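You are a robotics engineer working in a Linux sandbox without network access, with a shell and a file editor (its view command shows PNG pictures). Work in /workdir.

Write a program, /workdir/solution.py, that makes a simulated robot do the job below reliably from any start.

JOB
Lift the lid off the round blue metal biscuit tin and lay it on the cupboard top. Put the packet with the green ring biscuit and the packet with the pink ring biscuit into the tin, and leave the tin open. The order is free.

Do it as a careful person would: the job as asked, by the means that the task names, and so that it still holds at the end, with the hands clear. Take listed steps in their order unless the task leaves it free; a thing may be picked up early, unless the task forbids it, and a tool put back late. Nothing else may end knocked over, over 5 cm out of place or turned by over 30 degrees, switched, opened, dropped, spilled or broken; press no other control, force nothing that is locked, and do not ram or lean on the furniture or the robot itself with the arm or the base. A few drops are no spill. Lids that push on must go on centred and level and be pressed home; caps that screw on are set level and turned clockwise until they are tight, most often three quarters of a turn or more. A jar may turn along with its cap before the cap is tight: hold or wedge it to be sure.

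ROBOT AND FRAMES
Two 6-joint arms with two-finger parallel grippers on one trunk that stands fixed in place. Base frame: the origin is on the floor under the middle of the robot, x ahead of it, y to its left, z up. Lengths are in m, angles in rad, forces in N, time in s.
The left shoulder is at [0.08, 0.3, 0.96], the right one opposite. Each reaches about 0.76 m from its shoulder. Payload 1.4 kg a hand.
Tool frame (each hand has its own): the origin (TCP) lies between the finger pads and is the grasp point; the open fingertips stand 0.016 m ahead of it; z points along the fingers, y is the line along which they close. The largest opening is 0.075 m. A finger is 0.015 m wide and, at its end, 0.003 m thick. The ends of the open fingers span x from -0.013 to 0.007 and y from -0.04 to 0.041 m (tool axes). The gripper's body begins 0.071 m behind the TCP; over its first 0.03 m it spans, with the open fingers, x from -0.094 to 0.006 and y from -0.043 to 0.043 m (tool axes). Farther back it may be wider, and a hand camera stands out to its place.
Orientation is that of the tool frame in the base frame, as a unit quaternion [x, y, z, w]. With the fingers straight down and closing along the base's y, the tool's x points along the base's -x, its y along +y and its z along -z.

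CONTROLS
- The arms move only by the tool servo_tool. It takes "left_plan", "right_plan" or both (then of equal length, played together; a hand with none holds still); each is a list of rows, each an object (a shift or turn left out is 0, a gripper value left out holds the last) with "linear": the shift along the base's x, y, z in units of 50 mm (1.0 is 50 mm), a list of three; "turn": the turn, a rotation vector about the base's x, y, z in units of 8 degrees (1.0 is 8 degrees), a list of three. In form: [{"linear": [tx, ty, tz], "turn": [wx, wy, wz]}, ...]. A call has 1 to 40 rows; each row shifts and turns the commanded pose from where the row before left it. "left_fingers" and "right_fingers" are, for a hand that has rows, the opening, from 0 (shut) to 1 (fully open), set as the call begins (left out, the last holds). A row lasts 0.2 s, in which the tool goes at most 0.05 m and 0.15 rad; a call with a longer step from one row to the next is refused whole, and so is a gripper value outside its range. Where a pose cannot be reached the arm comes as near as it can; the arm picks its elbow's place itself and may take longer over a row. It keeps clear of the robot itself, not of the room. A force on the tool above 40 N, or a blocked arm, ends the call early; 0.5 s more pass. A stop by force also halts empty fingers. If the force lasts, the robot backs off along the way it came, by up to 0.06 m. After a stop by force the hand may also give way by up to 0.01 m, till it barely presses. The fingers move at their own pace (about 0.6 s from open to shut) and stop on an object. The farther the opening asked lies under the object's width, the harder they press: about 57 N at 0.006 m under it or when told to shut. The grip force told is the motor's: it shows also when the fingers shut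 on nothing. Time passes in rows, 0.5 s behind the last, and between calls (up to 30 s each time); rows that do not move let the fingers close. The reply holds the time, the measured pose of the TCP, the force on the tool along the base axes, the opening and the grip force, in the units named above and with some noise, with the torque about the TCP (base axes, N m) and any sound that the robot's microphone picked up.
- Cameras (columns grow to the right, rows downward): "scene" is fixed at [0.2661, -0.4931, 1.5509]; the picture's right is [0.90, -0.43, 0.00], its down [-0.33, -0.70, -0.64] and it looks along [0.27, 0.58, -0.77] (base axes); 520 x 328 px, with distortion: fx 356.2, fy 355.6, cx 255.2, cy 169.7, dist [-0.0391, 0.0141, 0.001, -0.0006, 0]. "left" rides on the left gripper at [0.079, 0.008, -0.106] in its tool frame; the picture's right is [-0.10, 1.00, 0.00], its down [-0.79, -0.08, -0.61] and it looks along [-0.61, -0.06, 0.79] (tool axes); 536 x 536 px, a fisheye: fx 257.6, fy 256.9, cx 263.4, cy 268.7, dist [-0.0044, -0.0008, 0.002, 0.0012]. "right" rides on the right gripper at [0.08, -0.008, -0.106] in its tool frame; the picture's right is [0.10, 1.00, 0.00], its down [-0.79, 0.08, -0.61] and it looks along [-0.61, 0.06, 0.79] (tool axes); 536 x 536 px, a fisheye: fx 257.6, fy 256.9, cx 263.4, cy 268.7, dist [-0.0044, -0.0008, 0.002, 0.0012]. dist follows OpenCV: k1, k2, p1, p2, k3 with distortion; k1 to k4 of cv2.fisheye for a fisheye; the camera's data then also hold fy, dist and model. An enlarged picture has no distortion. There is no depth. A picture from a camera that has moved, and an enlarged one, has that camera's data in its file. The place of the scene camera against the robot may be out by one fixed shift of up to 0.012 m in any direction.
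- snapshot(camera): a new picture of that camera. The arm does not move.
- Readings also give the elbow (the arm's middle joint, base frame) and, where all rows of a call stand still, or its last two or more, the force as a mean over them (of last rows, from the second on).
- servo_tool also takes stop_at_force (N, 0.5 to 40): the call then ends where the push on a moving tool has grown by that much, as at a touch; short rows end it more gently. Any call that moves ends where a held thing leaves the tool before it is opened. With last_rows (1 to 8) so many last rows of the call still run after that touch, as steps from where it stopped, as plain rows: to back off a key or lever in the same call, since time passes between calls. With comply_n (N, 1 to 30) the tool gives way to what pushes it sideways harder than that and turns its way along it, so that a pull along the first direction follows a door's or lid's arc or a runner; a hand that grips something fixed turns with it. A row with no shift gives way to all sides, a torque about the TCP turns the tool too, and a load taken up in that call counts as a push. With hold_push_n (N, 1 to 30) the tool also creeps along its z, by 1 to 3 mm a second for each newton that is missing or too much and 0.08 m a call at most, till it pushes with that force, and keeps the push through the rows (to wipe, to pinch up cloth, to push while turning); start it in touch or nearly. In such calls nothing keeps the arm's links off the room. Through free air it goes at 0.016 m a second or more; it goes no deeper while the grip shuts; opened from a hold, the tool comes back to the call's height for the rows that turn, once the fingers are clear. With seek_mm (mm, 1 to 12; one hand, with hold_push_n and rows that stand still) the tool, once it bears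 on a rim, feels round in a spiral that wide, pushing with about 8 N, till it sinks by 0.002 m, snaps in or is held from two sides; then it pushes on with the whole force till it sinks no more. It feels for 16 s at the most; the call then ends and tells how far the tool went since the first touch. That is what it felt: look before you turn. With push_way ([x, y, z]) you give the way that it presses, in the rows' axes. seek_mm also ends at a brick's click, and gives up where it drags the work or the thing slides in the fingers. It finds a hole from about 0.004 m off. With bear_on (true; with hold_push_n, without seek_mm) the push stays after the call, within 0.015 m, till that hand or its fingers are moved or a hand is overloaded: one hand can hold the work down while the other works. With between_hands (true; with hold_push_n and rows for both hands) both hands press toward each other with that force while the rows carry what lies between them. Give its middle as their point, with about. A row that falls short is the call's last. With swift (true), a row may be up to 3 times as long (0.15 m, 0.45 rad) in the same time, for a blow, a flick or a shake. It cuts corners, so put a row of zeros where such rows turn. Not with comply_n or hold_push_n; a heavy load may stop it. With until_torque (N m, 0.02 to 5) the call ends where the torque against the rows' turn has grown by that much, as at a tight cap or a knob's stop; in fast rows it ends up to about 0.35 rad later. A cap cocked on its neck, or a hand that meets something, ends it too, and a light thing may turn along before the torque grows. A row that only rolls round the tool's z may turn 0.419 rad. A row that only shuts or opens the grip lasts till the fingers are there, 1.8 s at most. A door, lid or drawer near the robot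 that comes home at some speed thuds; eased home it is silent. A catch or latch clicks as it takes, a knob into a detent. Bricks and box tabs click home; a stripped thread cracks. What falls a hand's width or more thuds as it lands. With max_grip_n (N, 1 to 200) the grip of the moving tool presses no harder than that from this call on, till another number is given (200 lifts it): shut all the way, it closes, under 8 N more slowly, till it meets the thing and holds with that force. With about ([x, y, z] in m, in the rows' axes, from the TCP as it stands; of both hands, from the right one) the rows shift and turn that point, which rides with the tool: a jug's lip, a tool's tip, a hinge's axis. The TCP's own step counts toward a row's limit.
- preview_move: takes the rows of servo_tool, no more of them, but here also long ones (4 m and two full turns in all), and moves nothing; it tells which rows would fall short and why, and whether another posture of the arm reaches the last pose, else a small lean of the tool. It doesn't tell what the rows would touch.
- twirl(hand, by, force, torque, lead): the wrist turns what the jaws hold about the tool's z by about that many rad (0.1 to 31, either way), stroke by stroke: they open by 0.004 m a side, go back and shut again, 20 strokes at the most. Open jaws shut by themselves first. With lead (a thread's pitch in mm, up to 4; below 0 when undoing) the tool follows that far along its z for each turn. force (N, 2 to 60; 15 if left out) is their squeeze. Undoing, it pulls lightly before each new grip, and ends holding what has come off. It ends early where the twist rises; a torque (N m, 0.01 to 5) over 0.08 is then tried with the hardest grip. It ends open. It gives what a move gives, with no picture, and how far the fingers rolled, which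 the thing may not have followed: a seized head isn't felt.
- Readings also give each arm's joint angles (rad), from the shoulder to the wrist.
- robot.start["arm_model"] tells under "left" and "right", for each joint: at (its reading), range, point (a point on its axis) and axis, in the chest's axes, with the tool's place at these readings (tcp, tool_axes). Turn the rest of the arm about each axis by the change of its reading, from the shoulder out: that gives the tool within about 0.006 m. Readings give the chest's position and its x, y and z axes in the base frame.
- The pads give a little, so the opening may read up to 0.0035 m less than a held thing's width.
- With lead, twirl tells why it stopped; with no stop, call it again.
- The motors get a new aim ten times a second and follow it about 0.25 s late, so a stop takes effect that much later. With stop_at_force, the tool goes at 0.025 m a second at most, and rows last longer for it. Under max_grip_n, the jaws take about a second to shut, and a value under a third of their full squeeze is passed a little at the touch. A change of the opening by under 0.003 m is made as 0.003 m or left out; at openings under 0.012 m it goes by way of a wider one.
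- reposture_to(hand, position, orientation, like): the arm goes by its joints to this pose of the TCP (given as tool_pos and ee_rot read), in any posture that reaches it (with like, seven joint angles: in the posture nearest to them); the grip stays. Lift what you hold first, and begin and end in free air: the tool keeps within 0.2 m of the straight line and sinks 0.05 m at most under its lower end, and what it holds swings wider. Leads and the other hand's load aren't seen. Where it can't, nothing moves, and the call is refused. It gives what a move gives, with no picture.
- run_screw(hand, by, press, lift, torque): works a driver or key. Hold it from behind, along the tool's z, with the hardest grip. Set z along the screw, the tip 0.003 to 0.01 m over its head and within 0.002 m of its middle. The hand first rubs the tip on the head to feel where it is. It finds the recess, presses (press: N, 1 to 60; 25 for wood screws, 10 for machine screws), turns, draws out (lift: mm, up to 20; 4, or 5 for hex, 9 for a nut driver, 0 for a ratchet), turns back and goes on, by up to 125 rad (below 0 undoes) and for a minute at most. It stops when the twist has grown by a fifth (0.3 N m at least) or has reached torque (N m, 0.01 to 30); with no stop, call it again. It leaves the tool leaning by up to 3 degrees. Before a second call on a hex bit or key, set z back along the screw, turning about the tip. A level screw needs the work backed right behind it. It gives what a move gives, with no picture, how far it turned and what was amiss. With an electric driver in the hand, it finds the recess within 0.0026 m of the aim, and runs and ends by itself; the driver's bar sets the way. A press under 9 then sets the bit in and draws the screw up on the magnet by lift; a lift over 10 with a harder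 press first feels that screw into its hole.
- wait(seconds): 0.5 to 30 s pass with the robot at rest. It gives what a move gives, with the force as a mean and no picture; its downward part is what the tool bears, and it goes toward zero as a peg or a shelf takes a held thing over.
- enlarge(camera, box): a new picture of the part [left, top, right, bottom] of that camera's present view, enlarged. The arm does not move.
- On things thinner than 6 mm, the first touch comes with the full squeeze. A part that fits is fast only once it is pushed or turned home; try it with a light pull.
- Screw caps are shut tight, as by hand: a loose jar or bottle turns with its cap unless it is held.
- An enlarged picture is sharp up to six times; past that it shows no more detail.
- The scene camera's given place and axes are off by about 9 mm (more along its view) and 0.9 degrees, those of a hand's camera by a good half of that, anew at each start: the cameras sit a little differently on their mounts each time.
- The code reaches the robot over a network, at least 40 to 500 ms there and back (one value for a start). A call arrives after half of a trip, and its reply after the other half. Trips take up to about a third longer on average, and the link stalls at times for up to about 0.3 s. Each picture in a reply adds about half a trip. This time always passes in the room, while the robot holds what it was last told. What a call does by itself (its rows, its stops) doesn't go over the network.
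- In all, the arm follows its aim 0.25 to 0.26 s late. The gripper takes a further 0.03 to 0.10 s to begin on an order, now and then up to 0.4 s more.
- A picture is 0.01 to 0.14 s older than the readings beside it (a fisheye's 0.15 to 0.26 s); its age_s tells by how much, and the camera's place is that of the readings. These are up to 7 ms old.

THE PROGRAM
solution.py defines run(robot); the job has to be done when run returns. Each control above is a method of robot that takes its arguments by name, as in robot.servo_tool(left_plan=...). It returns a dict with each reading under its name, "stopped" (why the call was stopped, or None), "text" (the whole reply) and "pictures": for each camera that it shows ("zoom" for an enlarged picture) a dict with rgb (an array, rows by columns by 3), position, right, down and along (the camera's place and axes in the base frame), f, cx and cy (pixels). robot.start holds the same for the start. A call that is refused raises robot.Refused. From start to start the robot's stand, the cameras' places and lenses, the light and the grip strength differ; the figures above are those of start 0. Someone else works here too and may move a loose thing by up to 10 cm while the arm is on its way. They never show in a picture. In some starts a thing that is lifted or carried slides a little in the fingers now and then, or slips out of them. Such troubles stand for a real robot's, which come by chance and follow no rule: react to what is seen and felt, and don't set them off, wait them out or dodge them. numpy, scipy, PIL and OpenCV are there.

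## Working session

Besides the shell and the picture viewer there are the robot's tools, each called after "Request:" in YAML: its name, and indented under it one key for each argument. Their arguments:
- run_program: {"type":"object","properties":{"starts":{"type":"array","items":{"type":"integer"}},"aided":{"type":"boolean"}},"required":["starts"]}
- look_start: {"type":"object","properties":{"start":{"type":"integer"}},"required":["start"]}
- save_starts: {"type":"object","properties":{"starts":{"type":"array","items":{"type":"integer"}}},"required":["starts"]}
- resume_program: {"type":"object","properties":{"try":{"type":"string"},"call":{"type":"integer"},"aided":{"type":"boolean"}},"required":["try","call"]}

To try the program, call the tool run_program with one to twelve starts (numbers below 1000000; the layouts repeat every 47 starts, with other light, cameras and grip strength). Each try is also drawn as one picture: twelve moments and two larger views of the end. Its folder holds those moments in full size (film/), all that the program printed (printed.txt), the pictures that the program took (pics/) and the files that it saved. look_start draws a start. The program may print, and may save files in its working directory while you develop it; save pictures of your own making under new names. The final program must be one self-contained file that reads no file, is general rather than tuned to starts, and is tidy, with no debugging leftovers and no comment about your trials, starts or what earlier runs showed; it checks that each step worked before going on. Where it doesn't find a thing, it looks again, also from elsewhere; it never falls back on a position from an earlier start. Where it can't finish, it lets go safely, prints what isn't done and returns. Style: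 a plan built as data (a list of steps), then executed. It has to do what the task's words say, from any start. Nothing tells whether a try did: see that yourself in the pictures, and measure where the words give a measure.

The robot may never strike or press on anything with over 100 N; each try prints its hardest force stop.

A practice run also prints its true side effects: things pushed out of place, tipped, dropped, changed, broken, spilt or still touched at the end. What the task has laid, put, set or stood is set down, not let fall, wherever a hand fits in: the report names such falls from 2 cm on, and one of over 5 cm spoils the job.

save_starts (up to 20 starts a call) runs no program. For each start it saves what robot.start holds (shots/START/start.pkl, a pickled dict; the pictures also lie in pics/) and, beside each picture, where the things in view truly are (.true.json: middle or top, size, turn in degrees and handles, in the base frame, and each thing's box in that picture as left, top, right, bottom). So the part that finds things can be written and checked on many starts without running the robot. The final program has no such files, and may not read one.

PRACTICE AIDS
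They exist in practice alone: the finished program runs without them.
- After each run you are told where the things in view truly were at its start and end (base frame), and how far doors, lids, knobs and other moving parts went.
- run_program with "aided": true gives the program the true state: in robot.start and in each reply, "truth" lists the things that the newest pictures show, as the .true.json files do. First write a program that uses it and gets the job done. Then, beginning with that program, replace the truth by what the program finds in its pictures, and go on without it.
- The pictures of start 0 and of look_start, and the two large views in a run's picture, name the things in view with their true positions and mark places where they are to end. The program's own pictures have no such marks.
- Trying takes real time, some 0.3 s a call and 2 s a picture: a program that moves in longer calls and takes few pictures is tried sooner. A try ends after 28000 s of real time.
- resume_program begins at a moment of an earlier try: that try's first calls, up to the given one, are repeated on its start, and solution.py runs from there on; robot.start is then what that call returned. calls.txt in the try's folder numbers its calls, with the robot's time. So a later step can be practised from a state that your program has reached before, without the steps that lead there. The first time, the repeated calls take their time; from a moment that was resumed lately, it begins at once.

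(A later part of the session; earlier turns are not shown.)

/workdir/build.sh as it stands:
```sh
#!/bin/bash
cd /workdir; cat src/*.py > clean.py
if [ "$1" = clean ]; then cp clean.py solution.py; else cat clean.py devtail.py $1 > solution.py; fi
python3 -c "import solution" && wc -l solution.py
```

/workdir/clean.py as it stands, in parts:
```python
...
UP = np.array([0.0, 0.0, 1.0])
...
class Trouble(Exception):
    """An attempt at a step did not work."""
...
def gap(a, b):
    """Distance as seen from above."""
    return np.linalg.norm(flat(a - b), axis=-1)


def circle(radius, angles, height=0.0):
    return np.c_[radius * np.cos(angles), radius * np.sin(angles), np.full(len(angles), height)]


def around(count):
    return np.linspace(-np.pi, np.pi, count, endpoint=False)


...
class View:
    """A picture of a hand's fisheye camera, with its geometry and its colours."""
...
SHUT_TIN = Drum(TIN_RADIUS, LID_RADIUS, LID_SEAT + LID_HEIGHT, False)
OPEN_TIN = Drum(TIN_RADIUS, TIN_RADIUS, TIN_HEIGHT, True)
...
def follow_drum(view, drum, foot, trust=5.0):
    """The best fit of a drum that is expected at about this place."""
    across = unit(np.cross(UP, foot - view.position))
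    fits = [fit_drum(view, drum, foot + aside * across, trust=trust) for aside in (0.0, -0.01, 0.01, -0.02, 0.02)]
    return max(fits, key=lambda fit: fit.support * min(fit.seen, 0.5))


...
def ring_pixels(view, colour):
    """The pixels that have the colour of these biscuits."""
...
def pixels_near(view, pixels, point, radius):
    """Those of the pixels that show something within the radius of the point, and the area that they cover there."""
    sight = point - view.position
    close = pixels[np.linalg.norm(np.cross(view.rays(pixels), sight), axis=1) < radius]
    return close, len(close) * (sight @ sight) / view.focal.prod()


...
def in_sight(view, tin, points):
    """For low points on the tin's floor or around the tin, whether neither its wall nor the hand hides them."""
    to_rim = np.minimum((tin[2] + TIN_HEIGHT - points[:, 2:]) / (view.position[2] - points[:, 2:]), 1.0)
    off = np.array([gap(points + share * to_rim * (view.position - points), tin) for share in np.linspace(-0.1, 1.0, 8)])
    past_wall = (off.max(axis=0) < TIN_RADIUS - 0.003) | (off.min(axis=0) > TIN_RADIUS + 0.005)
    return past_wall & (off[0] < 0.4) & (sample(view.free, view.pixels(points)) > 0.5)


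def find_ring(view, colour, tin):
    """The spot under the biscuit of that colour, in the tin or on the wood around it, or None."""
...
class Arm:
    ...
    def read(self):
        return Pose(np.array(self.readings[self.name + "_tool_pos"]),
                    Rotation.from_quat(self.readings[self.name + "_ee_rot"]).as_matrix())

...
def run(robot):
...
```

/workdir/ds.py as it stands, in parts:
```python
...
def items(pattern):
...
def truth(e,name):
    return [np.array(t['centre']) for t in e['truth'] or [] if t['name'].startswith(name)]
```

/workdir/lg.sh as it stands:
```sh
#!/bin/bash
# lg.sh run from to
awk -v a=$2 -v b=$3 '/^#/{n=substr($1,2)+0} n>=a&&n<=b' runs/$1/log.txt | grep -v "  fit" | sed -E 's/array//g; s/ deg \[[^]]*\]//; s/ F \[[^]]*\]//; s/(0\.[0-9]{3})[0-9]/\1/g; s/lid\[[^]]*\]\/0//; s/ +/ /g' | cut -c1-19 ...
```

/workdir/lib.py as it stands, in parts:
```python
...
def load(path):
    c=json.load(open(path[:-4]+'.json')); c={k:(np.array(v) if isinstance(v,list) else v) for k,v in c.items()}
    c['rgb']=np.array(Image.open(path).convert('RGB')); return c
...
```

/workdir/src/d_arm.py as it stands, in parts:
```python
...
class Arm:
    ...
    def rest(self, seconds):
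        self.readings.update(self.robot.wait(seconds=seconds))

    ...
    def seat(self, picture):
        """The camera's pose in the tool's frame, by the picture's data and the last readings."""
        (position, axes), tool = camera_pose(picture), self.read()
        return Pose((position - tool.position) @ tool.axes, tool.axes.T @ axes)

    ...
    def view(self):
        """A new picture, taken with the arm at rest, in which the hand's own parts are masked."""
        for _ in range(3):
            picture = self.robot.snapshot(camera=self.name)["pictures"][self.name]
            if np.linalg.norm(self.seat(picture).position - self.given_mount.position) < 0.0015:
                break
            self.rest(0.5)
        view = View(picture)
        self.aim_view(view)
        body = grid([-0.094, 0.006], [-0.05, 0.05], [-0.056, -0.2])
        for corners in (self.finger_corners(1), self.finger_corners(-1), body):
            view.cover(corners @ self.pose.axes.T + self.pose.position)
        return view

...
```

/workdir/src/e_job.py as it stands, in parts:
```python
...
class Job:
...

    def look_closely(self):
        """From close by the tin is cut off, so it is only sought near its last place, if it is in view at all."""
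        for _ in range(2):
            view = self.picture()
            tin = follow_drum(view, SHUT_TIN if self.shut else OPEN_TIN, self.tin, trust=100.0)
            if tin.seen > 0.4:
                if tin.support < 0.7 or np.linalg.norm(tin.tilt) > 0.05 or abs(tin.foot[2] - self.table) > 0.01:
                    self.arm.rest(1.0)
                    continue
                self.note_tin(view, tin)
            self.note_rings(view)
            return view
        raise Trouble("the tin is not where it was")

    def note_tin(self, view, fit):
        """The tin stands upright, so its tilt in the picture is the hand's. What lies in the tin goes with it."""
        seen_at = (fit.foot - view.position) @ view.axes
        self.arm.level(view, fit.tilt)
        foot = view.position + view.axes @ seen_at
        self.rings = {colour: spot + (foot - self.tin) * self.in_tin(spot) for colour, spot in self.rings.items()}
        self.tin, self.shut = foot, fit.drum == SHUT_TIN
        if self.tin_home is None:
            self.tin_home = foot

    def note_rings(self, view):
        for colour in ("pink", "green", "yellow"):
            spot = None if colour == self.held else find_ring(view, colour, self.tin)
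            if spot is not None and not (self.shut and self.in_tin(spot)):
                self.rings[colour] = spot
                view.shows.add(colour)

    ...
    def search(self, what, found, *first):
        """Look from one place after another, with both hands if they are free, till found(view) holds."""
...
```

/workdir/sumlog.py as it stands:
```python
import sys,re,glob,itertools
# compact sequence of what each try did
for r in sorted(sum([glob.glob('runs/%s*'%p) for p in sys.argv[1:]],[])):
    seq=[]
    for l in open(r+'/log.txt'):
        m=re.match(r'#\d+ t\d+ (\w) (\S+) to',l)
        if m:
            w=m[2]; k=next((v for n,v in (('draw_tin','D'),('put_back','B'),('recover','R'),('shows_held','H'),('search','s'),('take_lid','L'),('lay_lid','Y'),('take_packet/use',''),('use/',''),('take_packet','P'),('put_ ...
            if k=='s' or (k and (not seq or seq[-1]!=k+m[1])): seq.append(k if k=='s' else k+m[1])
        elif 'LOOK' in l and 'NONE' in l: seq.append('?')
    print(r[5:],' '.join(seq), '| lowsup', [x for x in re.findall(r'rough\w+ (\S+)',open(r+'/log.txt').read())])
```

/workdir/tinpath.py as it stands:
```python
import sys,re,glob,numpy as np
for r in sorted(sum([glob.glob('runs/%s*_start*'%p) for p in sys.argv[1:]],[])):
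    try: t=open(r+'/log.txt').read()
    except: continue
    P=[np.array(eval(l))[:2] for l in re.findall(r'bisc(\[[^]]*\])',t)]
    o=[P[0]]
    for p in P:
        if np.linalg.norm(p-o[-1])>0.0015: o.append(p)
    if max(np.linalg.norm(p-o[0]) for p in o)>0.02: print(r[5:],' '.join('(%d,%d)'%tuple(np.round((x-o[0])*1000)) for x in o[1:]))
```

```bash
cd /workdir && python3 sumlog.py 031; python3 tinpath.py 031; grep -E "^#|pic" runs/031_start686625/log.txt | awk '/^#/{n=substr($1,2)+0} n>=60' | sed -E 's/lid ?\[[^]]*\](\/0)?//; s/ deg \[[^]]*\]//; s/bisc\[[^]]*\]\/0//' | cut -c1-150 | head -50
```

```text
031_start235047 s s Ll Yl s s s Pr Rr s Pr s Tr s s Pr s Tr s | lowsup []
031_start291497 s s Ll Yl s s s Pr s Tr s s Pr s Tr s | lowsup []
031_start347947 s s Ll Yl s s s Pr s Tr s s Pr s Tr s | lowsup []
031_start404397 s s Ll Yl s s s Pr s Tr s s Pr s Tr s | lowsup []
031_start460836 s s Ll Yl s s Pl s Tl s s Pl s Tl s | lowsup []
031_start517286 s s Ll Yl s s Pl Rl s Dl s Pl s Tl s s Pl s Tl s | lowsup []
031_start573736 s s Ll Yl s s Pl s Tl s s Pl s Tl s | lowsup []
031_start630186 s s Ll Yl s s Pl Rl s Dl s Pl s Tl s s Pl s Tl s | lowsup []
031_start686625 s s Ll Yl s s Pl Rl s s Pr s Tr s s Pr s Tr s | lowsup []
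031_start743075 s s Ll Yl s s Pl s Tl s s Pl s Tl s | lowsup []
031_start799525 s s Ll Yl s s Pl s Tl s s Pl s Tl s | lowsup []
031_start855975 s s Ll Yl s s Pl s Tl s s Pl s Tl s | lowsup []
031_start235047 (41,-71) (38,-68) (36,-74)
031_start517286 (66,-23) (18,-11) (12,-7) (9,-8) (8,-3)
031_start630186 (72,-44) (15,-13) (3,-8) (1,-10) (-1,-4)
031_start686625 (-5,2) (50,-81) (46,-79) (43,-85)
#60 t118 r put_in_tin to [ 0.7175 -0.0604  0.9342] lean 60 err [ -1.    1.1 -13.1] w 0.0682 F [4.0, 0.7, -1.4]
#61 t122 r put_in_tin/search to [ 0.6346 -0.109   1.0642] lean 53 err [ 0.8  0.8 13.9] w 0.0682 F [4.8, 0.5, 1.7]
  pic 062_right  samp[0.57, 0.13, 0.809]/0 samp[0.72, -0.064, 0.816]/None 
#63 t126 r sight_packet/find_packet/search to [ 0.5734 -0.0192  0.9817] lean 40 err [-1.3 -0.5  0. ] w 0.0682 F [1.9, 0.6, 1.2]
  pic 064_right  samp[0.57, 0.13, 0.809]/0 samp[0.72, -0.064, 0.816]/None 
  pic 066_right  samp[0.57, 0.13, 0.809]/0 samp[0.72, -0.064, 0.816]/None 
  pic 068_right  samp[0.57, 0.13, 0.809]/0 samp[0.72, -0.064, 0.816]/None 
#69 t134 r take_packet to [0.5695 0.1321 0.8747] lean 50 err [0.5 0.3 3.7] w 0.0750 F [1.4, 0.7, 1.7]
  pic 070_right  samp[0.57, 0.13, 0.809]/0 samp[0.72, -0.064, 0.816]/None 
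  pic 072_right  samp[0.57, 0.13, 0.809]/0 samp[0.72, -0.064, 0.816]/None 
  pic 074_right  samp[0.57, 0.13, 0.809]/0 samp[0.72, -0.064, 0.816]/None 
#76 t140 r take_packet/descend to [0.5652 0.1362 0.8296] lean 49 err [ 0.1 -0.5  4.8] w 0.0750 F [-2.8, -2.6, 1.0]
#77 t142 r take_packet/descend to [0.5652 0.1362 0.8216] lean 49 err [ 1.  -0.3 -1.1] w 0.0750 F [0.7, 0.7, 1.0]
#78 grip (0.032,) {'force': 6} w 0.0315 1.5 at [0.5656 0.1381 0.8193]
#79 t148 r take_packet to [0.5652 0.1362 0.9316] lean 53 err [-1.2  0.5 -3. ] w 0.0315 F [0.2, 0.0, -1.3]
  pic 080_right  samp[0.566, 0.129, 0.918]/None samp[0.72, -0.064, 0.816]/None 
  pic 082_right  samp[0.566, 0.129, 0.918]/None samp[0.72, -0.064, 0.816]/None 
  pic 084_right  samp[0.566, 0.129, 0.918]/None samp[0.72, -0.064, 0.816]/None 
#86 t156 r put_in_tin/search to [ 0.5939 -0.1182  0.9841] lean 42 err [ 0.3  1.1 -4.8] w 0.0315 F [2.6, 1.0, -0.7]
  pic 087_right  samp[0.59, -0.12, 0.972]/None samp[0.72, -0.064, 0.816]/None 
#88 t162 r put_in_tin to [ 0.73   -0.102   0.9312] lean 59 err [-0.3  0.3  3.9] w 0.0315 F [-9.1, -2.2, -1.7]
  pic 089_right  samp[0.728, -0.103, 0.927]/None samp[0.72, -0.064, 0.816]/None 
  pic 091_right  samp[0.728, -0.103, 0.927]/None samp[0.72, -0.064, 0.816]/None 
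  pic 093_right  samp[0.728, -0.103, 0.927]/None samp[0.72, -0.064, 0.816]/None 
#95 t169 r put_in_tin/set_down/descend to [ 0.7285 -0.0994  0.8401] lean 54 err [ 0.9 -0.5  4.7] w 0.0315 F [-4.2, -1.1, 0.8]
#96 t171 r put_in_tin/set_down/descend to [ 0.7285 -0.0994  0.8321] lean 54 err [ 1.5  0.2 -0.2] w 0.0315 F [0.6, 0.3, 1.4]
#97 grip (0.068,) {} w 0.0683 0.1 at [ 0.7287 -0.0959  0.8285]
#98 t176 r put_in_tin to [ 0.7285 -0.0994  0.9331] lean 59 err [-2.7 -0.1 -9.2] w 0.0683 F [4.8, 1.6, -0.1]
#99 t180 r put_in_tin/search to [ 0.633  -0.1099  1.0631] lean 53 err [ 1.3 -0.8  0.1] w 0.0683 F [-0.3, -0.1, -2.3]
  pic 100_right  samp[0.724, -0.104, 0.813]/None samp[0.706, -0.042, 0.814]/None 
  pic 102_right  samp[0.724, -0.104, 0.813]/None samp[0.706, -0.042, 0.814]/None 
  pic 104_right  samp[0.724, -0.104, 0.813]/None samp[0.706, -0.042, 0.814]/None 
#105 t188 r withdraw/park to [ 0.4183 -0.3027  1.0246] lean 10 err [-1.1 -0.   2.7] w 0.0683 F [-1.0, 0.5, -2.1]
```

```bash
cd /workdir && for n in 064 066 068 100 102 104; do ls runs/031_start686625/pics/ | grep -E "^$n.*json" | while read f; do python3 -c "
import json;d=json.load(open('runs/031_start686625/pics/$f'));print('$f',d['position'],d['along'],d.get('age_s'))"; done; done; ls runs/031_start686625/pics | grep json | tr '\n' ' '; sed -n '62,70p' runs/031_start686625/calls.txt | cut -c1-200; cat runs/031_start686625/pics/000_right.json
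```

```text
064_right.json [0.4277, -0.0423, 0.9551] [0.7387, 0.6266, -0.2485] 0.206
100_right.json [0.4681, 0.0425, 0.931] [0.7147, 0.6991, 0.0226] 0.207
102_right.json [0.4681, 0.0425, 0.931] [0.7146, 0.6991, 0.0228] 0.196
000_left.json 000_right.json 000_scene.json 003_left.json 006_left.json 008_left.json 011_left.json 032_left.json 035_left.json 037_left.json 040_left.json 044_left.json 049_right.json 052_right.json 055_right.json 057_right.json 064_right.json 067_right.json 070_right.json 072_right.json 080_right.json 082_right.json 084_right.json 086_right.json 089_right.json 091_right.json 093_right.json 100_right.json 102_right.json 105_right.json 108_right.json 111_right.json 113_right.json 115_right.json 123_right.json 126_right.json 128_right.json 62 122.5 s snapshot
63 126.3 s servo_tool
64 126.4 s snapshot
65 127.5 s wait
66 127.5 s snapshot
67 128.6 s wait
68 128.7 s snapshot
69 134.1 s servo_tool
70 134.2 s snapshot
{"position": [0.3176, -0.3102, 0.9893], "right": [-0.0966, 0.9953, -0.0075], "down": [0.7841, 0.0807, 0.6154], "along": [0.6131, 0.0535, -0.7882], "f": 257.6, "cx": 263.4, "cy": 268.7, "fy": 256.9, "dist": [-0.0044, -0.0008, 0.002, 0.0012], "model": "fisheye", "age_s": 0.195}
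```

```bash
cd /workdir && python3 - <<'E'
import pickle,numpy as np
from clean import *
np.set_printoptions(precision=4,suppress=True,linewidth=200)
L=pickle.load(open('runs/031_start686625/log.pkl','rb'))
import re
txt=open('runs/031_start686625/log.txt').read()
print(re.findall(r'pic (\d+)_right',txt))
for e in L:
    if e['name']=='right': print(e['n'],e['cam']['position'],e['cam']['along'],e['tool'][0])
E
grep -n "" runs/031_start686625/log.txt | grep -E "t1[01][0-9] r|t[6-9][0-9] r" | cut -c1-170 | head -20
```

```text
['039', '041', '043', '045', '050', '052', '054', '056', '062', '064', '066', '068', '070', '072', '074', '080', '082', '084', '087', '089', '091', '093', '100', '102', '104']
41 [ 0.2851 -0.3099  1.0086] [0.9896 0.0493 0.1354] [ 0.4176 -0.3029  1.0258]
43 [ 0.4496 -0.116   1.0215] [ 0.8367  0.4725 -0.2769] [ 0.561  -0.0531  0.9837]
45 [ 0.4342 -0.0406  0.9112] [ 0.7506  0.6219 -0.2231] [0.5342 0.0421 0.8769]
50 [ 0.4277 -0.0423  0.9551] [ 0.7387  0.6266 -0.2485] [0.5262 0.0412 0.9175]
52 [ 0.4754 -0.1714  1.0111] [ 0.915   0.3705 -0.1598] [ 0.5975 -0.1218  0.9851]
56 [ 0.6002 -0.1189  0.9152] [0.9128 0.3777 0.1557] [ 0.7224 -0.0681  0.9298]
62 [ 0.5109 -0.1574  1.076 ] [0.9286 0.367  0.0552] [ 0.6351 -0.108   1.078 ]
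68 [ 0.4614 -0.09    1.0117] [ 0.8311  0.5229 -0.1893] [ 0.5724 -0.0201  0.9816]
74 [0.4726 0.0401 0.8846] [ 0.7238  0.69   -0.0105] [0.5695 0.1326 0.8781]
84 [0.4681 0.0425 0.9311] [0.7146 0.6992 0.023 ] [0.564  0.1359 0.9289]
87 [ 0.4718 -0.1673  1.0052] [ 0.9137  0.3738 -0.1598] [ 0.5938 -0.1171  0.9793]
93 [ 0.6048 -0.1464  0.9224] [0.9327 0.3309 0.1428] [ 0.7298 -0.1019  0.935 ]
104 [ 0.5101 -0.1596  1.0652] [0.9296 0.3673 0.0301] [ 0.6344 -0.1102  1.0636]
56:#37 t76 r choose_arm/use/wake to [ 0.4183 -0.3027  1.0246] lean 40 err [-0.2  0.1  0. ] deg [0.  0.4 0.1] w 0.0750 F [3.2, 1.1, 2.0]
57:#38 t78 r choose_arm/use/wake to [ 0.4183 -0.3027  1.0246] lean 60 err [-0.6 -0.2  1.2] deg [ 0.  -0.3 -0. ] w 0.0750 F [3.3, 0.1, 0.8]
61:#42 t84 r sight_packet/find_packet/search to [ 0.5606 -0.0523  0.9834] lean 36 err [ 0.  -0.9  0.3] deg [ 0.  -0.4 -0.5] w 0.0750 F [-5.8, -3.4, -2.6]
67:#44 t88 r take_packet to [0.5334 0.0418 0.8737] lean 38 err [ 0.8 -0.2  3.2] deg [-0.3 -0.3 -0. ] w 0.0750 F [0.3, -0.7, 2.0]
71:#46 t90 r take_packet/descend to [0.5303 0.0429 0.8275] lean 38 err [ 0.3 -0.2  1. ] deg [-0.1  0.3  0. ] w 0.0750 F [1.0, -0.3, 1.6]
72:#47 t92 r take_packet/descend to [0.5303 0.0429 0.8195] lean 38 err [2.9 0.2 0.6] deg [-0.1 -0.7  0.1] w 0.0750 F [2.1, 1.3, 1.6]
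74:#49 t98 r take_packet to [0.5303 0.0429 0.9295] lean 38 err [ -4.3   1.1 -12. ] deg [0.5 1.3 0.2] w 0.0313 F [-0.1, 0.7, -2.1]
76:#51 t101 r put_in_tin/search to [ 0.5994 -0.1226  0.982 ] lean 42 err [-1.5  1.4  3.1] deg [-0.1  0.   0.2] w 0.0313 F [-2.5, -0.4, -2.5]
82:#53 t107 r put_in_tin to [ 0.7215 -0.067   0.9312] lean 60 err [ 0.6 -1.5 -1.4] deg [-0.  -0.1 -0.1] w 0.0313 F [2.6, 0.6, 0.2]
87:#57 t112 r put_in_tin/set_down/descend to [ 0.7175 -0.0604  0.8412] lean 54 err [ 1.3 -0.8  5.5] deg [ 0.  -0.6 -0.2] w 0.0313 F [-8.3, -4.1, 0.0]
88:#58 t114 r put_in_tin/set_down/descend to [ 0.7175 -0.0604  0.8332] lean 54 err [-1.6 -0.7 -1.2] deg [0.1 0.5 0.1] w 0.0313 F [2.5, -0.4, 2.4]
90:#60 t118 r put_in_tin to [ 0.7175 -0.0604  0.9342] lean 60 err [ -1.    1.1 -13.1] deg [-0.2  1.1  0.2] w 0.0682 F [4.0, 0.7, -1.4]
```

```bash
cd /workdir && python3 - <<'E'
s=open('src/d_arm.py').read()
s=s.replace('''        for _ in range(3):
            picture = self.robot.snapshot(camera=self.name)["pictures"][self.name]
            if np.linalg.norm(self.seat(picture).position - self.given_mount.position) < 0.0015:
                break
            self.rest(0.5)
        view = View(picture)
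''','''        def snapshot():
            return self.robot.snapshot(camera=self.name)["pictures"][self.name]

        picture = snapshot()
        still_moving = np.linalg.norm(self.seat(picture).position - self.given_mount.position) > 0.0015
        if still_moving:
            self.rest(1.0)
            picture = snapshot()
        view = View(picture)
''')
open('src/d_arm.py','w').write(s)
E
./build.sh; cat > t_margin.py <<'E'
from ds import *
from clean import *
from multiprocessing import Pool
import re
def one(run):
    out=[]; bright=[]
    for e in items(run[5:]):
        if 'calib' in e['who'] or 'check_hold' in e['who'] or 'held' in e['who']: continue
        if not ('sight' in e['who'] or 'find_packet' in e['who'] or 'take_packet' in e['who']): continue
        v=view(e); T=truth(e,'bisc')
        if not T: continue
        bright.append(np.median(v.rgb[v.wood],axis=0))
        tin=T[0]*[1,1,0]+[0,0,.8]
        for c,p in zip(('green','pink'),truth(e,'samp')):
            if len(truth(e,'samp'))<2 or gap(p,tin)<0.1 or p[2]>0.83: continue
            if not in_sight(v,tin,p+circle(0.025,around(8))).all(): continue
            s=find_ring(v,c,tin)
            out.append((c,0 if s is None else pixels_near(v,ring_pixels(v,c),s+0.008*UP,0.027)[1]*1e4))
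    return run[5:],[round(min([a for k,a in out if k==c] or [9]),1) for c in ('green','pink')],np.mean(bright,axis=0).round()
R=Pool(8).map(one,sorted(glob.glob('runs/02[4567]*')+glob.glob('runs/031*')+glob.glob('runs/019*')))
for k in (0,1): print([(r[0],r[1][k]) for r in sorted(R,key=lambda r:r[1][k])[:5]],np.median([r[1][k] for r in R]))
B=np.array([r[2] for r in R]); print(B.min(0),B.max(0))
sup=[]
for r in glob.glob('runs/02[4567]*')+glob.glob('runs/031*'):
    sup+=[(float(a),float(b),r[5:]) for a,b in re.findall(r'fit (?:open|shut).*sup (\S+) seen (\S+)\n  LOOK',open(r+'/log.txt').read()) if float(b)>0.4]
print(len(sup),sorted(sup)[:8])
import subprocess; print(subprocess.run("grep -h calib runs/0[23]*/log.txt | cut -c1-13 | sort | uniq -c",shell=True,capture_output=True,text=True).stdout)
E
python3 t_margin.py | sed 's/np.float64//g'
```

```text
1148 solution.py
[('019_start21', (4.4)), ('019_start27', (4.7)), ('019_start18', (5.0)), ('019_start17', (5.2)), ('019_start22', (5.6))] 9.0
[('019_start19', (6.7)), ('019_start20', (6.9)), ('019_start21', (7.1)), ('019_start18', (7.2)), ('019_start17', (7.3))] 9.0
numpy/_core/fromnumeric.py:3860: RuntimeWarning: Mean of empty slice.
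  return _methods._mean(a, axis=axis, dtype=dtype,
numpy/_core/_methods.py:144: RuntimeWarning: invalid value encountered in scalar divide
  ret = ret.dtype.type(ret / rcount)
numpy/_core/fromnumeric.py:3860: RuntimeWarning: Mean of empty slice.
  return _methods._mean(a, axis=axis, dtype=dtype,
numpy/_core/_methods.py:144: RuntimeWarning: invalid value encountered in scalar divide
  ret = ret.dtype.type(ret / rcount)
numpy/_core/fromnumeric.py:3860: RuntimeWarning: Mean of empty slice.
  return _methods._mean(a, axis=axis, dtype=dtype,
numpy/_core/_methods.py:144: RuntimeWarning: invalid value encountered in scalar divide
  ret = ret.dtype.type(ret / rcount)
Traceback (most recent call last):
  File "/workdir/t_margin.py", line 22, in <module>
    B=np.array([r[2] for r in R]); print(B.min(0),B.max(0))
ValueError: setting an array element with a sequence. The requested array has an inhomogeneous shape after 1 dimensions. The detected shape was (60,) + inhomogeneous part.
```

```bash
cd /workdir && sed -i 's/B=np.array(\[r\[2\] for r in R\])/B=np.array([r[2] for r in R if np.ndim(r[2])]); print(len(B))/' t_margin.py; python3 t_margin.py 2>/dev/null | sed 's/np.float64//g' | tail -n +3
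```

```text
11
[101.  84.  58.] [152. 119.  84.]
734 [(0.24, 0.93, '025_start29'), (0.28, 0.87, '024_start24'), (0.38, 1.0, '025_start29'), (0.39, 0.88, '025_start33'), (0.39, 0.94, '031_start686625'), (0.39, 1.0, '026_start40'), (0.4, 0.88, '025_start30'), (0.4, 0.94, '031_start517286')]
     96   calib True 
```

```bash
cd /workdir && ls runs/031_start686625/pics | head -8; ls runs/026_start40/pics | wc -l; python3 - <<'E'
from ds import *
for e in items('031_start743075'): print(e['n'],e['who'],e['file'][-12:],len(truth(e,'samp')))
E
```

```text
000_left.json
000_left.png
000_right.json
000_right.png
000_scene.json
000_scene.png
003_left.json
003_left.png
54
3 wake/calibrate 003_left.png 2
5 look/picture 006_left.png 2
7 look/picture 008_left.png 2
9 look_closely/picture 011_left.png 2
25 look/picture 032_left.png 2
27 look/picture 035_left.png 2
29 look_closely/picture 037_left.png 2
34 take_packet/check_hold/shows_held_packet 044_left.png 2
36 look/picture 046_left.png 2
38 look_closely/picture 049_left.png 2
44 look/picture 057_left.png 2
46 look/picture 059_left.png 2
48 look_closely/picture 062_left.png 2
53 take_packet/check_hold/shows_held_packet 068_left.png 2
55 look/picture 070_left.png 2
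57 look_closely/picture 073_left.png 2
63 look/picture 081_left.png 2
```

```bash
cd /workdir && sed -i "s/if not ('sight' in e\['who'\].*continue/if e['n']<20: continue/" t_margin.py; sed -i 's/(?:open|shut).\*sup (\\S+) seen (\\S+)\\n  LOOK/(?:open|shut).*sup (\\S+) seen (\\S+)\\n  LOOK {.close/' t_margin.py; python3 t_margin.py 2>/dev/null | sed 's/np.float64//g'
```

```text
[('024_start24', (2.6)), ('027_start4747', (3.4)), ('031_start686625', (3.7)), ('025_start33', (3.8)), ('019_start27', (4.1))] 5.6
[('024_start24', (6.1)), ('031_start686625', (6.5)), ('027_start4747', (6.6)), ('019_start19', (6.7)), ('019_start20', (6.9))] 7.5
60
[90. 70. 46.] [136. 113.  87.]
240 [(0.81, 0.68, '031_start291497'), (0.82, 0.62, '025_start33'), (0.83, 0.77, '031_start460836'), (0.85, 0.64, '031_start347947'), (0.85, 0.7, '026_start45'), (0.85, 0.71, '026_start34'), (0.85, 0.74, '026_start42'), (0.86, 0.62, '027_start36537')]
     96   calib True 
```

```bash
cd /workdir && python3 - <<'E'
import re,glob,numpy as np
np.set_printoptions(precision=3,suppress=True,linewidth=200)
ok=[];bad=[];far=[]
for r in glob.glob('runs/02[45679]*')+glob.glob('runs/03*'):
    L=open(r+'/log.txt').read().split('\n'); z=None
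    for i,l in enumerate(L):
        m=re.search(r'fit (open|shut) \[([^]]*)\] \[([^]]*)\] sup (\S+) seen (\S+)',l)
        if m and z and L[i-1].startswith('  pic') and 'fit' not in L[i+1] and 'LOOK {}' not in L[i+1]:
            row=[abs(float(m[2].split()[2])-z)*1000,np.linalg.norm(np.array(m[3].split(),float)),float(m[4]),float(m[5])]
            (ok if 'LOOK' in L[i+1] else bad).append(row)
        m=re.search(r'LOOK.* tin \[([^]]*)\]',l)
        if m: z=float(m[1].split()[2]); far.append(z)
ok=np.array(ok); s=ok[ok[:,3]>0.4]
print(len(ok),len(s),'dz',np.sort(s[:,0])[-6:],'tilt',np.sort(s[:,1])[-6:],'seen',np.sort(ok[:,3])[:12]); print(np.array(bad)[::2]); print(np.percentile(far,[0,1,50,99,100]))
E
```

```text
317 317 dz [5.1 5.2 5.9 8.3 8.9 9.7] tilt [0.906 0.922 0.985 1.304 2.159 2.729] seen [0.43 0.43 0.43 0.43 0.44 0.45 0.45 0.45 0.46 0.47 0.48 0.48]
[[6.2   1.2   0.42  0.59 ]
 [5.6   1.105 0.42  0.56 ]
 [8.    0.707 0.42  0.77 ]
 [9.4   0.316 0.61  0.85 ]
 [0.7   6.101 0.43  0.79 ]
 [6.3   0.316 0.38  0.8  ]
 [4.2   0.361 0.29  0.75 ]
 [2.    0.51  0.4   0.78 ]
 [0.9   5.504 0.46  0.61 ]
 [8.6   1.903 0.44  0.57 ]
 [0.7   4.617 0.41  0.8  ]]
[0.796 0.797 0.801 0.808 0.81 ]
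```

```bash
cd /workdir && python3 - <<'E'
import re,glob,numpy as np
for r in glob.glob('runs/02[45679]*')+glob.glob('runs/03*'):
    L=open(r+'/log.txt').read().split('\n'); z=None
    for i,l in enumerate(L):
        m=re.search(r'fit (open|shut) \[([^]]*)\] \[([^]]*)\] sup (\S+) seen (\S+)',l)
        if m and z and 'LOOK {\'close' in L[i+1]:
            if abs(float(m[2].split()[2])-z)>0.007 or np.linalg.norm(np.array(m[3].split(),float))>2:
                print(r[5:]); print(prev[:90]); print([x for x in L[:i] if x[:1]=='#'][-1][:110]); print(L[i-1][:50]); print(l); print(L[i+1][:100]); print([x for x in L[i+2:] if 'LOOK' in x][0][:90])
        m=re.search(r'LOOK.* tin \[([^]]*)\]',l)
        if m: z=float(m[1].split()[2]); prev=l
E
```

```text
029_start3
  LOOK {} ok tin [ 0.6845 -0.0522  0.802 ] open tilt [-1.2 -2.8  0. ] lid [0.6978 0.2515 0
#85 t181 r take_packet to [0.5628 0.0343 0.8745] lean 50 err [-0.7 -1.4  4.4] deg [-0.7 -0.3 -0.1] w 0.0749 F 
  pic 086_right bisc[0.677, -0.048, 0.842]/0 samp[
     fit open [ 0.6859 -0.0541  0.8103] [ 0.5 -2.1  0. ] sup 0.96 seen 0.84
  LOOK {'close': 1} ok tin [ 0.6833 -0.0547  0.7992] open tilt [-0.4 -0.8  0. ] lid [0.6978 0.2515 0
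  LOOK {} ok tin [ 0.6838 -0.052   0.8036] open tilt [-1.3 -2.4  0. ] lid [0.6963 0.2519 0
025_start33
  LOOK {} ok tin [0.677  0.0027 0.8004] open tilt [-2.4 -1.7  0. ] lid [0.6934 0.2907 0.80
#57 t132 r take_packet to [0.5326 0.0373 0.8729] lean 41 err [1.4 0.4 4.4] deg [-0.2 -0.6  0.1] w 0.0751 F [-1
  pic 058_right bisc[0.674, 0.008, 0.842]/0 samp[0
     fit open [ 0.6803 -0.0031  0.8093] [ 0.  -0.6  0. ] sup 0.95 seen 0.59
  LOOK {'close': 1} ok tin [ 0.6797 -0.0031  0.806 ] open tilt [-2.  -1.2  0. ] lid [0.6934 0.2907 0
  LOOK {} ok tin [0.6791 0.0011 0.8004] open tilt [-2.5 -1.6  0. ] lid [0.694  0.2883 0.80
027_start31317
  LOOK {} ok tin [ 0.6812 -0.0505  0.8009] open tilt [-1.2 -0.6  0. ] lid [0.6779 0.2506 0
#53 t129 r take_packet to [0.5711 0.0787 0.8734] lean 44 err [ 1.6 -0.4  5.2] deg [ 0.  -0.7  0.2] w 0.0751 F 
  pic 054_right bisc[0.679, -0.049, 0.842]/0 samp[
     fit open [ 0.678  -0.0472  0.7973] [1.3 2.4 0. ] sup 0.96 seen 0.51
  LOOK {'close': 1} ok tin [ 0.6813 -0.0489  0.8089] open tilt [-3.7 -1.7  0. ] lid [0.6779 0.2506 0
  LOOK {} ok tin [ 0.6851 -0.0534  0.7999] open tilt [-1.3 -0.5  0. ] lid [0.6817 0.2463 0
030_start13
  LOOK {} ok tin [0.6849 0.0562 0.7994] open tilt [5.1 1.8 0. ] lid [0.6841 0.3519 0.7994]
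#42 t97 l take_packet to [0.5265 0.0123 0.8719] lean 38 err [ 1.1 -1.1  6.1] deg [-0.1 -0.7 -0.6] w 0.0750 F [
  pic 043_left bisc[0.68, 0.05, 0.842]/0 samp[0.57
     fit open [0.6799 0.0526 0.8091] [-0.2 -0.6  0. ] sup 0.97 seen 0.70
  LOOK {'close': 1} ok tin [0.6791 0.0529 0.8057] open tilt [4.9 2.4 0. ] lid [0.6841 0.3519 0.7994]
  LOOK {} ok tin [0.6838 0.0549 0.7986] open tilt [5.4 2.2 0. ] lid [0.6841 0.3519 0.7994]
```

```bash
cd /workdir && python3 - <<'E'
s=open('src/e_job.py').read()
a=s.index('    def look_closely(self):'); b=s.index('    def note_tin')
s=s[:a]+'''    def look_closely(self):
        """From close by the tin is cut off, so it is only sought near its last place, if it is in view at all."""
        for _ in range(2):
            view = self.picture()
            tin = follow_drum(view, SHUT_TIN if self.shut else OPEN_TIN, self.tin, trust=100.0)
            in_view = tin.seen > 0.4
            found = in_view and tin.support > 0.62
            if found and np.linalg.norm(tin.tilt) < 0.025 and abs(tin.foot[2] - self.table) < 0.007:
                self.note_tin(view, tin)
            if not in_view or (found and np.linalg.norm(tin.foot - self.tin) < 0.02):
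                self.note_rings(view)
                return view
            self.arm.rest(1.0)
        raise Trouble("the tin is not where it was")

'''+s[b:]
open('src/e_job.py','w').write(s)
E
./build.sh; python3 -c "print([47*k+m for k,m in zip(range(301,20000,1501),[12,15,18,21,0,3,13,16,19,22,24,14])])"
```

```text
1149 solution.py
[14159, 84709, 155259, 225809, 296335, 366885, 437442, 507992, 578542, 649092, 719641, 790178]
```

Request:
run_program:
  starts: [14159,84709,155259,225809,296335,366885,437442,507992,578542,649092,719641,790178]
  aided: true

```text
start 14159: the program ran to its end; ended at 174 s after 70 calls; force stops 0; side effects: none; picture: runs/032_start14159/film.png
truly, at the start (base frame, m): biscuit tin middle [0.68, -0.05, 0.842], turned 0.0 degrees; sample packet middle [0.57, 0.08, 0.809], turned 0.0 degrees; sample packet middle [0.535, -0.01, 0.809], turned 0.0 degrees; four-ring packet middle [0.6, -0.23, 0.807], turned 0.0 degrees; lid middle [0.68, -0.05, 0.888], turned 0.0 degrees
truly, at the end (base frame, m): biscuit tin middle [0.671, -0.05, 0.842], turned -1.0 degrees; sample packet middle [0.68, -0.066, 0.815]; sample packet middle [0.662, -0.011, 0.814]; four-ring packet middle [0.6, -0.23, 0.807], turned 0.0 degrees; lid middle [0.682, 0.256, 0.817], turned 25.0 degrees
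truly, parts that move: left stock cupboard door turns from 0 (shut) to 108 (open) degrees: 0 at the start, 0 to 0 on the way, 0 at the end; right stock cupboard door turns from 0 (shut) to 108 (open) degrees: 0 at the start, 0 to 0 on the way, 0 at the end

start 84709: the program ran to its end; ended at 151 s after 70 calls; force stops 0; side effects: none; picture: runs/032_start84709/film.png
truly, at the start (base frame, m): biscuit tin middle [0.68, -0.05, 0.842], turned 0.0 degrees; sample packet middle [0.57, 0.08, 0.809], turned 0.0 degrees; sample packet middle [0.535, -0.01, 0.809], turned 0.0 degrees; four-ring packet middle [0.6, -0.23, 0.807], turned 0.0 degrees; lid middle [0.68, -0.05, 0.888], turned 0.0 degrees
truly, at the end (base frame, m): biscuit tin middle [0.676, -0.052, 0.842], turned 0.0 degrees; sample packet middle [0.677, -0.071, 0.814]; sample packet middle [0.673, -0.005, 0.815]; four-ring packet middle [0.6, -0.23, 0.807], turned 0.0 degrees; lid middle [0.667, 0.253, 0.817], turned 26.0 degrees
truly, parts that move: left stock cupboard door turns from 0 (shut) to 108 (open) degrees: 0 at the start, 0 to 0 on the way, 0 at the end; right stock cupboard door turns from 0 (shut) to 108 (open) degrees: 0 at the start, 0 to 0 on the way, 0 at the end

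start 155259: the program ran to its end; ended at 202 s after 92 calls; force stops 0; side effects: none; picture: runs/032_start155259/film.png
truly, at the start (base frame, m): biscuit tin middle [0.68, -0.05, 0.842], turned 0.0 degrees; sample packet middle [0.57, 0.08, 0.809], turned 0.0 degrees; sample packet middle [0.535, -0.01, 0.809], turned 0.0 degrees; four-ring packet middle [0.6, -0.23, 0.807], turned 0.0 degrees; lid middle [0.68, -0.05, 0.888], turned 0.0 degrees
truly, at the end (base frame, m): biscuit tin middle [0.691, -0.061, 0.842], turned -2.0 degrees; sample packet middle [0.697, -0.081, 0.813]; sample packet middle [0.685, -0.013, 0.814]; four-ring packet middle [0.6, -0.23, 0.807], turned 0.0 degrees; lid middle [0.689, 0.248, 0.817], turned 24.0 degrees
truly, parts that move: left stock cupboard door turns from 0 (shut) to 108 (open) degrees: 0 at the start, 0 to 0 on the way, 0 at the end; right stock cupboard door turns from 0 (shut) to 108 (open) degrees: 0 at the start, 0 to 0 on the way, 0 at the end
Could not pick up the pink packet: the tin is not where it was

start 225809: the program ran to its end; ended at 157 s after 70 calls; force stops 0; side effects: none; picture: runs/032_start225809/film.png
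truly, at the start (base frame, m): biscuit tin middle [0.68, -0.05, 0.842], turned 0.0 degrees; sample packet middle [0.57, 0.08, 0.809], turned 0.0 degrees; sample packet middle [0.535, -0.01, 0.809], turned 0.0 degrees; four-ring packet middle [0.6, -0.23, 0.807], turned 0.0 degrees; lid middle [0.68, -0.05, 0.888], turned 0.0 degrees
truly, at the end (base frame, m): biscuit tin middle [0.675, -0.05, 0.842], turned -1.0 degrees; sample packet middle [0.685, -0.062, 0.815]; sample packet middle [0.67, -0.007, 0.814]; four-ring packet middle [0.6, -0.23, 0.807], turned 0.0 degrees; lid middle [0.689, 0.25, 0.817], turned 24.0 degrees
truly, parts that move: left stock cupboard door turns from 0 (shut) to 108 (open) degrees: 0 at the start, 0 to 0 on the way, 0 at the end; right stock cupboard door turns from 0 (shut) to 108 (open) degrees: 0 at the start, 0 to 0 on the way, 0 at the end

start 296335: the program ran to its end; ended at 143 s after 69 calls; force stops 0; side effects: none; picture: runs/032_start296335/film.png
truly, at the start (base frame, m): biscuit tin middle [0.68, -0.05, 0.842], turned 0.0 degrees; sample packet middle [0.57, 0.08, 0.809], turned 0.0 degrees; sample packet middle [0.535, -0.01, 0.809], turned 0.0 degrees; four-ring packet middle [0.6, -0.23, 0.807], turned 0.0 degrees; lid middle [0.68, -0.05, 0.888], turned 0.0 degrees
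truly, at the end (base frame, m): biscuit tin middle [0.676, -0.053, 0.842], turned -1.0 degrees; sample packet middle [0.686, -0.07, 0.814]; sample packet middle [0.66, -0.012, 0.815]; four-ring packet middle [0.6, -0.23, 0.807], turned 0.0 degrees; lid middle [0.692, 0.246, 0.817], turned 24.0 degrees
truly, parts that move: right stock cupboard door turns from 0 (shut) to 108 (open) degrees: 0 at the start, 0 to 0 on the way, 0 at the end; left stock cupboard door turns from 0 (shut) to 108 (open) degrees: 0 at the start, 0 to 0 on the way, 0 at the end

start 366885: the program ran to its end; ended at 278 s after 106 calls; force stops 0; side effects: none; picture: runs/032_start366885/film.png
truly, at the start (base frame, m): biscuit tin middle [0.68, -0.05, 0.842], turned 0.0 degrees; sample packet middle [0.57, 0.08, 0.809], turned 0.0 degrees; sample packet middle [0.535, -0.01, 0.809], turned 0.0 degrees; four-ring packet middle [0.6, -0.23, 0.807], turned 0.0 degrees; lid middle [0.68, -0.05, 0.888], turned 0.0 degrees
truly, at the end (base frame, m): biscuit tin middle [0.661, -0.028, 0.842], turned -1.0 degrees; sample packet middle [0.678, -0.006, 0.814]; sample packet middle [0.634, -0.069, 0.814]; four-ring packet middle [0.6, -0.23, 0.807], turned 0.0 degrees; lid middle [0.687, 0.256, 0.817], turned 25.0 degrees
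truly, parts that move: left stock cupboard door turns from 0 (shut) to 108 (open) degrees: 0 at the start, 0 to 0 on the way, 0 at the end; right stock cupboard door turns from 0 (shut) to 108 (open) degrees: 0 at the start, 0 to 0 on the way, 0 at the end
Could not put the pink packet into the tin: the tin is out of reach

start 437442: the program ran to its end; ended at 163 s after 82 calls; force stops 0; side effects: none; picture: runs/032_start437442/film.png
truly, at the start (base frame, m): biscuit tin middle [0.68, 0.05, 0.842], turned 0.0 degrees; sample packet middle [0.57, 0.18, 0.809], turned 0.0 degrees; sample packet middle [0.535, 0.09, 0.809], turned 0.0 degrees; four-ring packet middle [0.6, -0.13, 0.807], turned 0.0 degrees; lid middle [0.68, 0.05, 0.888], turned 0.0 degrees
truly, at the end (base frame, m): biscuit tin middle [0.695, 0.045, 0.842], turned 0.0 degrees; sample packet middle [0.703, 0.056, 0.815]; sample packet middle [0.691, -0.002, 0.814]; four-ring packet middle [0.6, -0.13, 0.807], turned 0.0 degrees; lid middle [0.695, 0.34, 0.817], turned 26.0 degrees
truly, parts that move: right stock cupboard door turns from 0 (shut) to 108 (open) degrees: 0 at the start, 0 to 0 on the way, 0 at the end; left stock cupboard door turns from 0 (shut) to 108 (open) degrees: 0 at the start, 0 to 0 on the way, 0 at the end
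Could not pick up the pink packet: the tin is not where it was

start 507992: the program ran to its end; ended at 133 s after 65 calls; force stops 0; side effects: none; picture: runs/032_start507992/film.png
truly, at the start (base frame, m): biscuit tin middle [0.68, 0.05, 0.842], turned 0.0 degrees; sample packet middle [0.57, 0.18, 0.809], turned 0.0 degrees; sample packet middle [0.535, 0.09, 0.809], turned 0.0 degrees; four-ring packet middle [0.6, -0.13, 0.807], turned 0.0 degrees; lid middle [0.68, 0.05, 0.888], turned 0.0 degrees
truly, at the end (base frame, m): biscuit tin middle [0.677, 0.053, 0.842], turned 0.0 degrees; sample packet middle [0.689, 0.066, 0.815]; sample packet middle [0.669, 0.006, 0.814]; four-ring packet middle [0.6, -0.13, 0.807], turned 0.0 degrees; lid middle [0.698, 0.342, 0.817], turned 26.0 degrees
truly, parts that move: right stock cupboard door turns from 0 (shut) to 108 (open) degrees: 0 at the start, 0 to 0 on the way, 0 at the end; left stock cupboard door turns from 0 (shut) to 108 (open) degrees: 0 at the start, 0 to 0 on the way, 0 at the end

start 578542: the program ran to its end; ended at 134 s after 62 calls; force stops 0; side effects: none; picture: runs/032_start578542/film.png
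truly, at the start (base frame, m): biscuit tin middle [0.68, 0.05, 0.842], turned 0.0 degrees; sample packet middle [0.57, 0.18, 0.809], turned 0.0 degrees; sample packet middle [0.535, 0.09, 0.809], turned 0.0 degrees; four-ring packet middle [0.6, -0.13, 0.807], turned 0.0 degrees; lid middle [0.68, 0.05, 0.888], turned 0.0 degrees
truly, at the end (base frame, m): biscuit tin middle [0.676, 0.052, 0.842], turned 0.0 degrees; sample packet middle [0.683, 0.059, 0.814]; sample packet middle [0.652, 0.012, 0.814]; four-ring packet middle [0.6, -0.13, 0.807], turned 0.0 degrees; lid middle [0.693, 0.346, 0.817], turned 27.0 degrees
truly, parts that move: left stock cupboard door turns from 0 (shut) to 108 (open) degrees: 0 at the start, 0 to 0 on the way, 0 at the end; right stock cupboard door turns from 0 (shut) to 108 (open) degrees: 0 at the start, 0 to 0 on the way, 0 at the end

start 649092: the program ran to its end; ended at 142 s after 62 calls; force stops 0; side effects: none; picture: runs/032_start649092/film.png
truly, at the start (base frame, m): biscuit tin middle [0.68, 0.05, 0.842], turned 0.0 degrees; sample packet middle [0.57, 0.18, 0.809], turned 0.0 degrees; sample packet middle [0.535, 0.09, 0.809], turned 0.0 degrees; four-ring packet middle [0.6, -0.13, 0.807], turned 0.0 degrees; lid middle [0.68, 0.05, 0.888], turned 0.0 degrees
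truly, at the end (base frame, m): biscuit tin middle [0.677, 0.052, 0.842], turned 0.0 degrees; sample packet middle [0.685, 0.063, 0.814]; sample packet middle [0.65, 0.012, 0.814]; four-ring packet middle [0.6, -0.13, 0.807], turned 0.0 degrees; lid middle [0.7, 0.341, 0.817], turned 26.0 degrees
truly, parts that move: left stock cupboard door turns from 0 (shut) to 108 (open) degrees: 0 at the start, 0 to 0 on the way, 0 at the end; right stock cupboard door turns from 0 (shut) to 108 (open) degrees: 0 at the start, 0 to 0 on the way, 0 at the end

start 719641: the program ran to its end; ended at 149 s after 61 calls; force stops 0; side effects: none; picture: runs/032_start719641/film.png
truly, at the start (base frame, m): biscuit tin middle [0.68, 0.05, 0.842], turned 0.0 degrees; sample packet middle [0.57, 0.18, 0.809], turned 0.0 degrees; sample packet middle [0.535, 0.09, 0.809], turned 0.0 degrees; four-ring packet middle [0.6, -0.13, 0.807], turned 0.0 degrees; lid middle [0.68, 0.05, 0.888], turned 0.0 degrees
truly, at the end (base frame, m): biscuit tin middle [0.677, 0.053, 0.842], turned 0.0 degrees; sample packet middle [0.682, 0.065, 0.815]; sample packet middle [0.656, 0.012, 0.814]; four-ring packet middle [0.6, -0.13, 0.807], turned 0.0 degrees; lid middle [0.686, 0.349, 0.817], turned 27.0 degrees
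truly, parts that move: left stock cupboard door turns from 0 (shut) to 108 (open) degrees: 0 at the start, 0 to 0 on the way, 0 at the end; right stock cupboard door turns from 0 (shut) to 108 (open) degrees: 0 at the start, 0 to 0 on the way, 0 at the end

start 790178: the program ran to its end; ended at 141 s after 63 calls; force stops 0; side effects: none; picture: runs/032_start790178/film.png
truly, at the start (base frame, m): biscuit tin middle [0.68, 0.0, 0.842], turned 0.0 degrees; sample packet middle [0.57, 0.13, 0.809], turned 0.0 degrees; sample packet middle [0.535, 0.04, 0.809], turned 0.0 degrees; four-ring packet middle [0.6, -0.18, 0.807], turned 0.0 degrees; lid middle [0.68, 0.0, 0.888], turned 0.0 degrees
truly, at the end (base frame, m): biscuit tin middle [0.675, 0.005, 0.842], turned 0.0 degrees; sample packet middle [0.693, 0.018, 0.815]; sample packet middle [0.66, -0.036, 0.814]; four-ring packet middle [0.6, -0.18, 0.807], turned 0.0 degrees; lid middle [0.68, 0.299, 0.817], turned 26.0 degrees
truly, parts that move: left stock cupboard door turns from 0 (shut) to 108 (open) degrees: 0 at the start, 0 to 0 on the way, 0 at the end; right stock cupboard door turns from 0 (shut) to 108 (open) degrees: 0 at the start, 0 to 0 on the way, 0 at the end
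```

```bash
cd /workdir && python3 sumlog.py 032 | grep -E "D|R"; python3 tinpath.py 032; ./lg.sh 032_start366885 26 58 | sed -E 's/samp\[[^]]*\]\/[A-Za-z0-9.]*//g; s/lid \[[^]]*\]//; s/\{.green.*//' | grep -v descend | cut -c1-120
```

```text
032_start155259 s s Ll Yl s s s Pr Rr s Dr s Pr s Tr s s Pr s Tr s | lowsup []
032_start366885 s s Ll Yl s s s Pr s Br s s Dr s Pl s Tl s s Pl s Tl s | lowsup []
032_start437442 s s Ll Yl s s Pl Rl s Dl s Pl s Tl s s Pl s Tl s | lowsup []
032_start155259 (73,-29) (14,-7) (11,-11)
032_start366885 (31,72) (-16,18) (-19,16) (-19,22)
032_start437442 (34,-41) (18,-8) (16,-9) (15,-5)
#27 t68 l use/withdraw/park to [0.416 0.300 1.0251] lean 10 err [ 1.2 -0.9 -0.6] w 0.054
#28 t72 r choose_arm/use/wake to [ 0.416 -0.299 1.0241] lean 40 err [-0.4 0.1 0.1] w 0.074
#29 t74 r choose_arm/use/wake to [ 0.416 -0.299 1.0241] lean 60 err [ 0.2 -0.5 2.2] w 0.074
 pic 030_right bisc[0.679, -0.051, 0.842]/0   
 calib True [-2.7968 -1.9534 1.0028]
#31 t78 r sight_packet/find_packet/search to [ 0.529 -0.071 0.980] lean 36 err [-1.7 -1.9 -1.7] w 0.074
 pic 032_right bisc[0.679, -0.051, 0.842]/0   
 LOOK {} ok tin [ 0.684 -0.052 0.802 ] open tilt [-1.5 -1.9 0. ]  
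#33 t83 r take_packet to [ 0.534 -0.011 0.874] lean 38 err [1. 2.8 3.7] w 0.074
 pic 034_right bisc[0.711, 0.022, 0.842]/0   
 LOOK {'close': 1} ok tin [0.718 0.019 0.804] open tilt [-1.4 -1.8 0. ]  
#37 grip (0.032,) {'force': 6} w 0.030 0.1 at [ 0.534 -0.013 0.818]
#38 t98 r take_packet to [ 0.534 -0.014 0.932] lean 38 err [ -3.6 -1.1 -10. ] w 0.030
 pic 039_right bisc[0.711, 0.022, 0.842]/0   
#40 t102 r put_in_tin/search to [ 0.597 -0.039 0.984] lean 45 err [0.5 0.3 1.6] w 0.030
 pic 041_right bisc[0.711, 0.022, 0.842]/0   
 LOOK {} ok tin [0.719 0.018 0.801] open tilt [-1.4 -1.6 0. ]  
#42 t106 r put_in_tin/put_back to [ 0.534 -0.014 0.951] lean 38 err [-0.2 -1.3 -3.4] w 0.030
#45 grip (0.075,) {} w 0.074 0.1 at [ 0.533 -0.013 0.827 ]
#46 t114 r put_in_tin/put_back to [ 0.534 -0.014 0.862] lean 38 err [-2. -0.4 -7.9] w 0.074
#47 t117 r put_back/get_clear/rise to [ 0.533 -0.015 0.951] lean 37 err [ 1.4 -0.5 -3.8] w 0.074
#48 t120 r sight_packet/find_packet/search to [ 0.53 -0.2 1.06] lean 32 err [0.8 0.9 7.4] w 0.074
 pic 049_right bisc[0.711, 0.022, 0.842]/0   
 LOOK {} ok tin [0.719 0.018 0.798] open tilt [-1.1 -1.7 0. ]  
#50 t125 r use/withdraw/park to [ 0.416 -0.299 1.0241] lean 10 err [ 0.4 -0.2 2.9] w 0.074
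#51 t128 l choose_arm/use/wake to [0.416 0.300 1.0251] lean 40 err [-0.5 0.9 1.1] w 0.074
#52 t132 l sight_packet/find_packet/search to [0.549 0.045 0.978] lean 36 err [-1.4 1.5 -0.4] w 0.074
 pic 053_left bisc[0.711, 0.022, 0.842]/0   
 LOOK {} ok tin [0.714 0.021 0.800] open tilt [-1.3 -0.4 0. ]  
#54 t137 l use/withdraw/park to [0.416 0.300 1.0251] lean 10 err [-1.5 -1.1 0.2] w 0.074
#55 t140 r draw_tin/use/wake to [ 0.416 -0.299 1.0241] lean 40 err [ 1. -0.2 2.9] w 0.074
#56 t146 r choose_arm/draw_tin/search to [ 0.593 -0.038 0.980] lean 44 err [ 0.8 -2.5 2.1] w 0.074
 pic 057_right bisc[0.711, 0.022, 0.842]/0   
 LOOK {} ok tin [0.717 0.022 0.801] open tilt [-1.4 -1.6 0. ]  
#58 t151 r take_packet/choose_arm/draw_tin to [ 0.684 -0.010 0.928] lean 58 err [0.7 2.1 4.6] w 0.019
```

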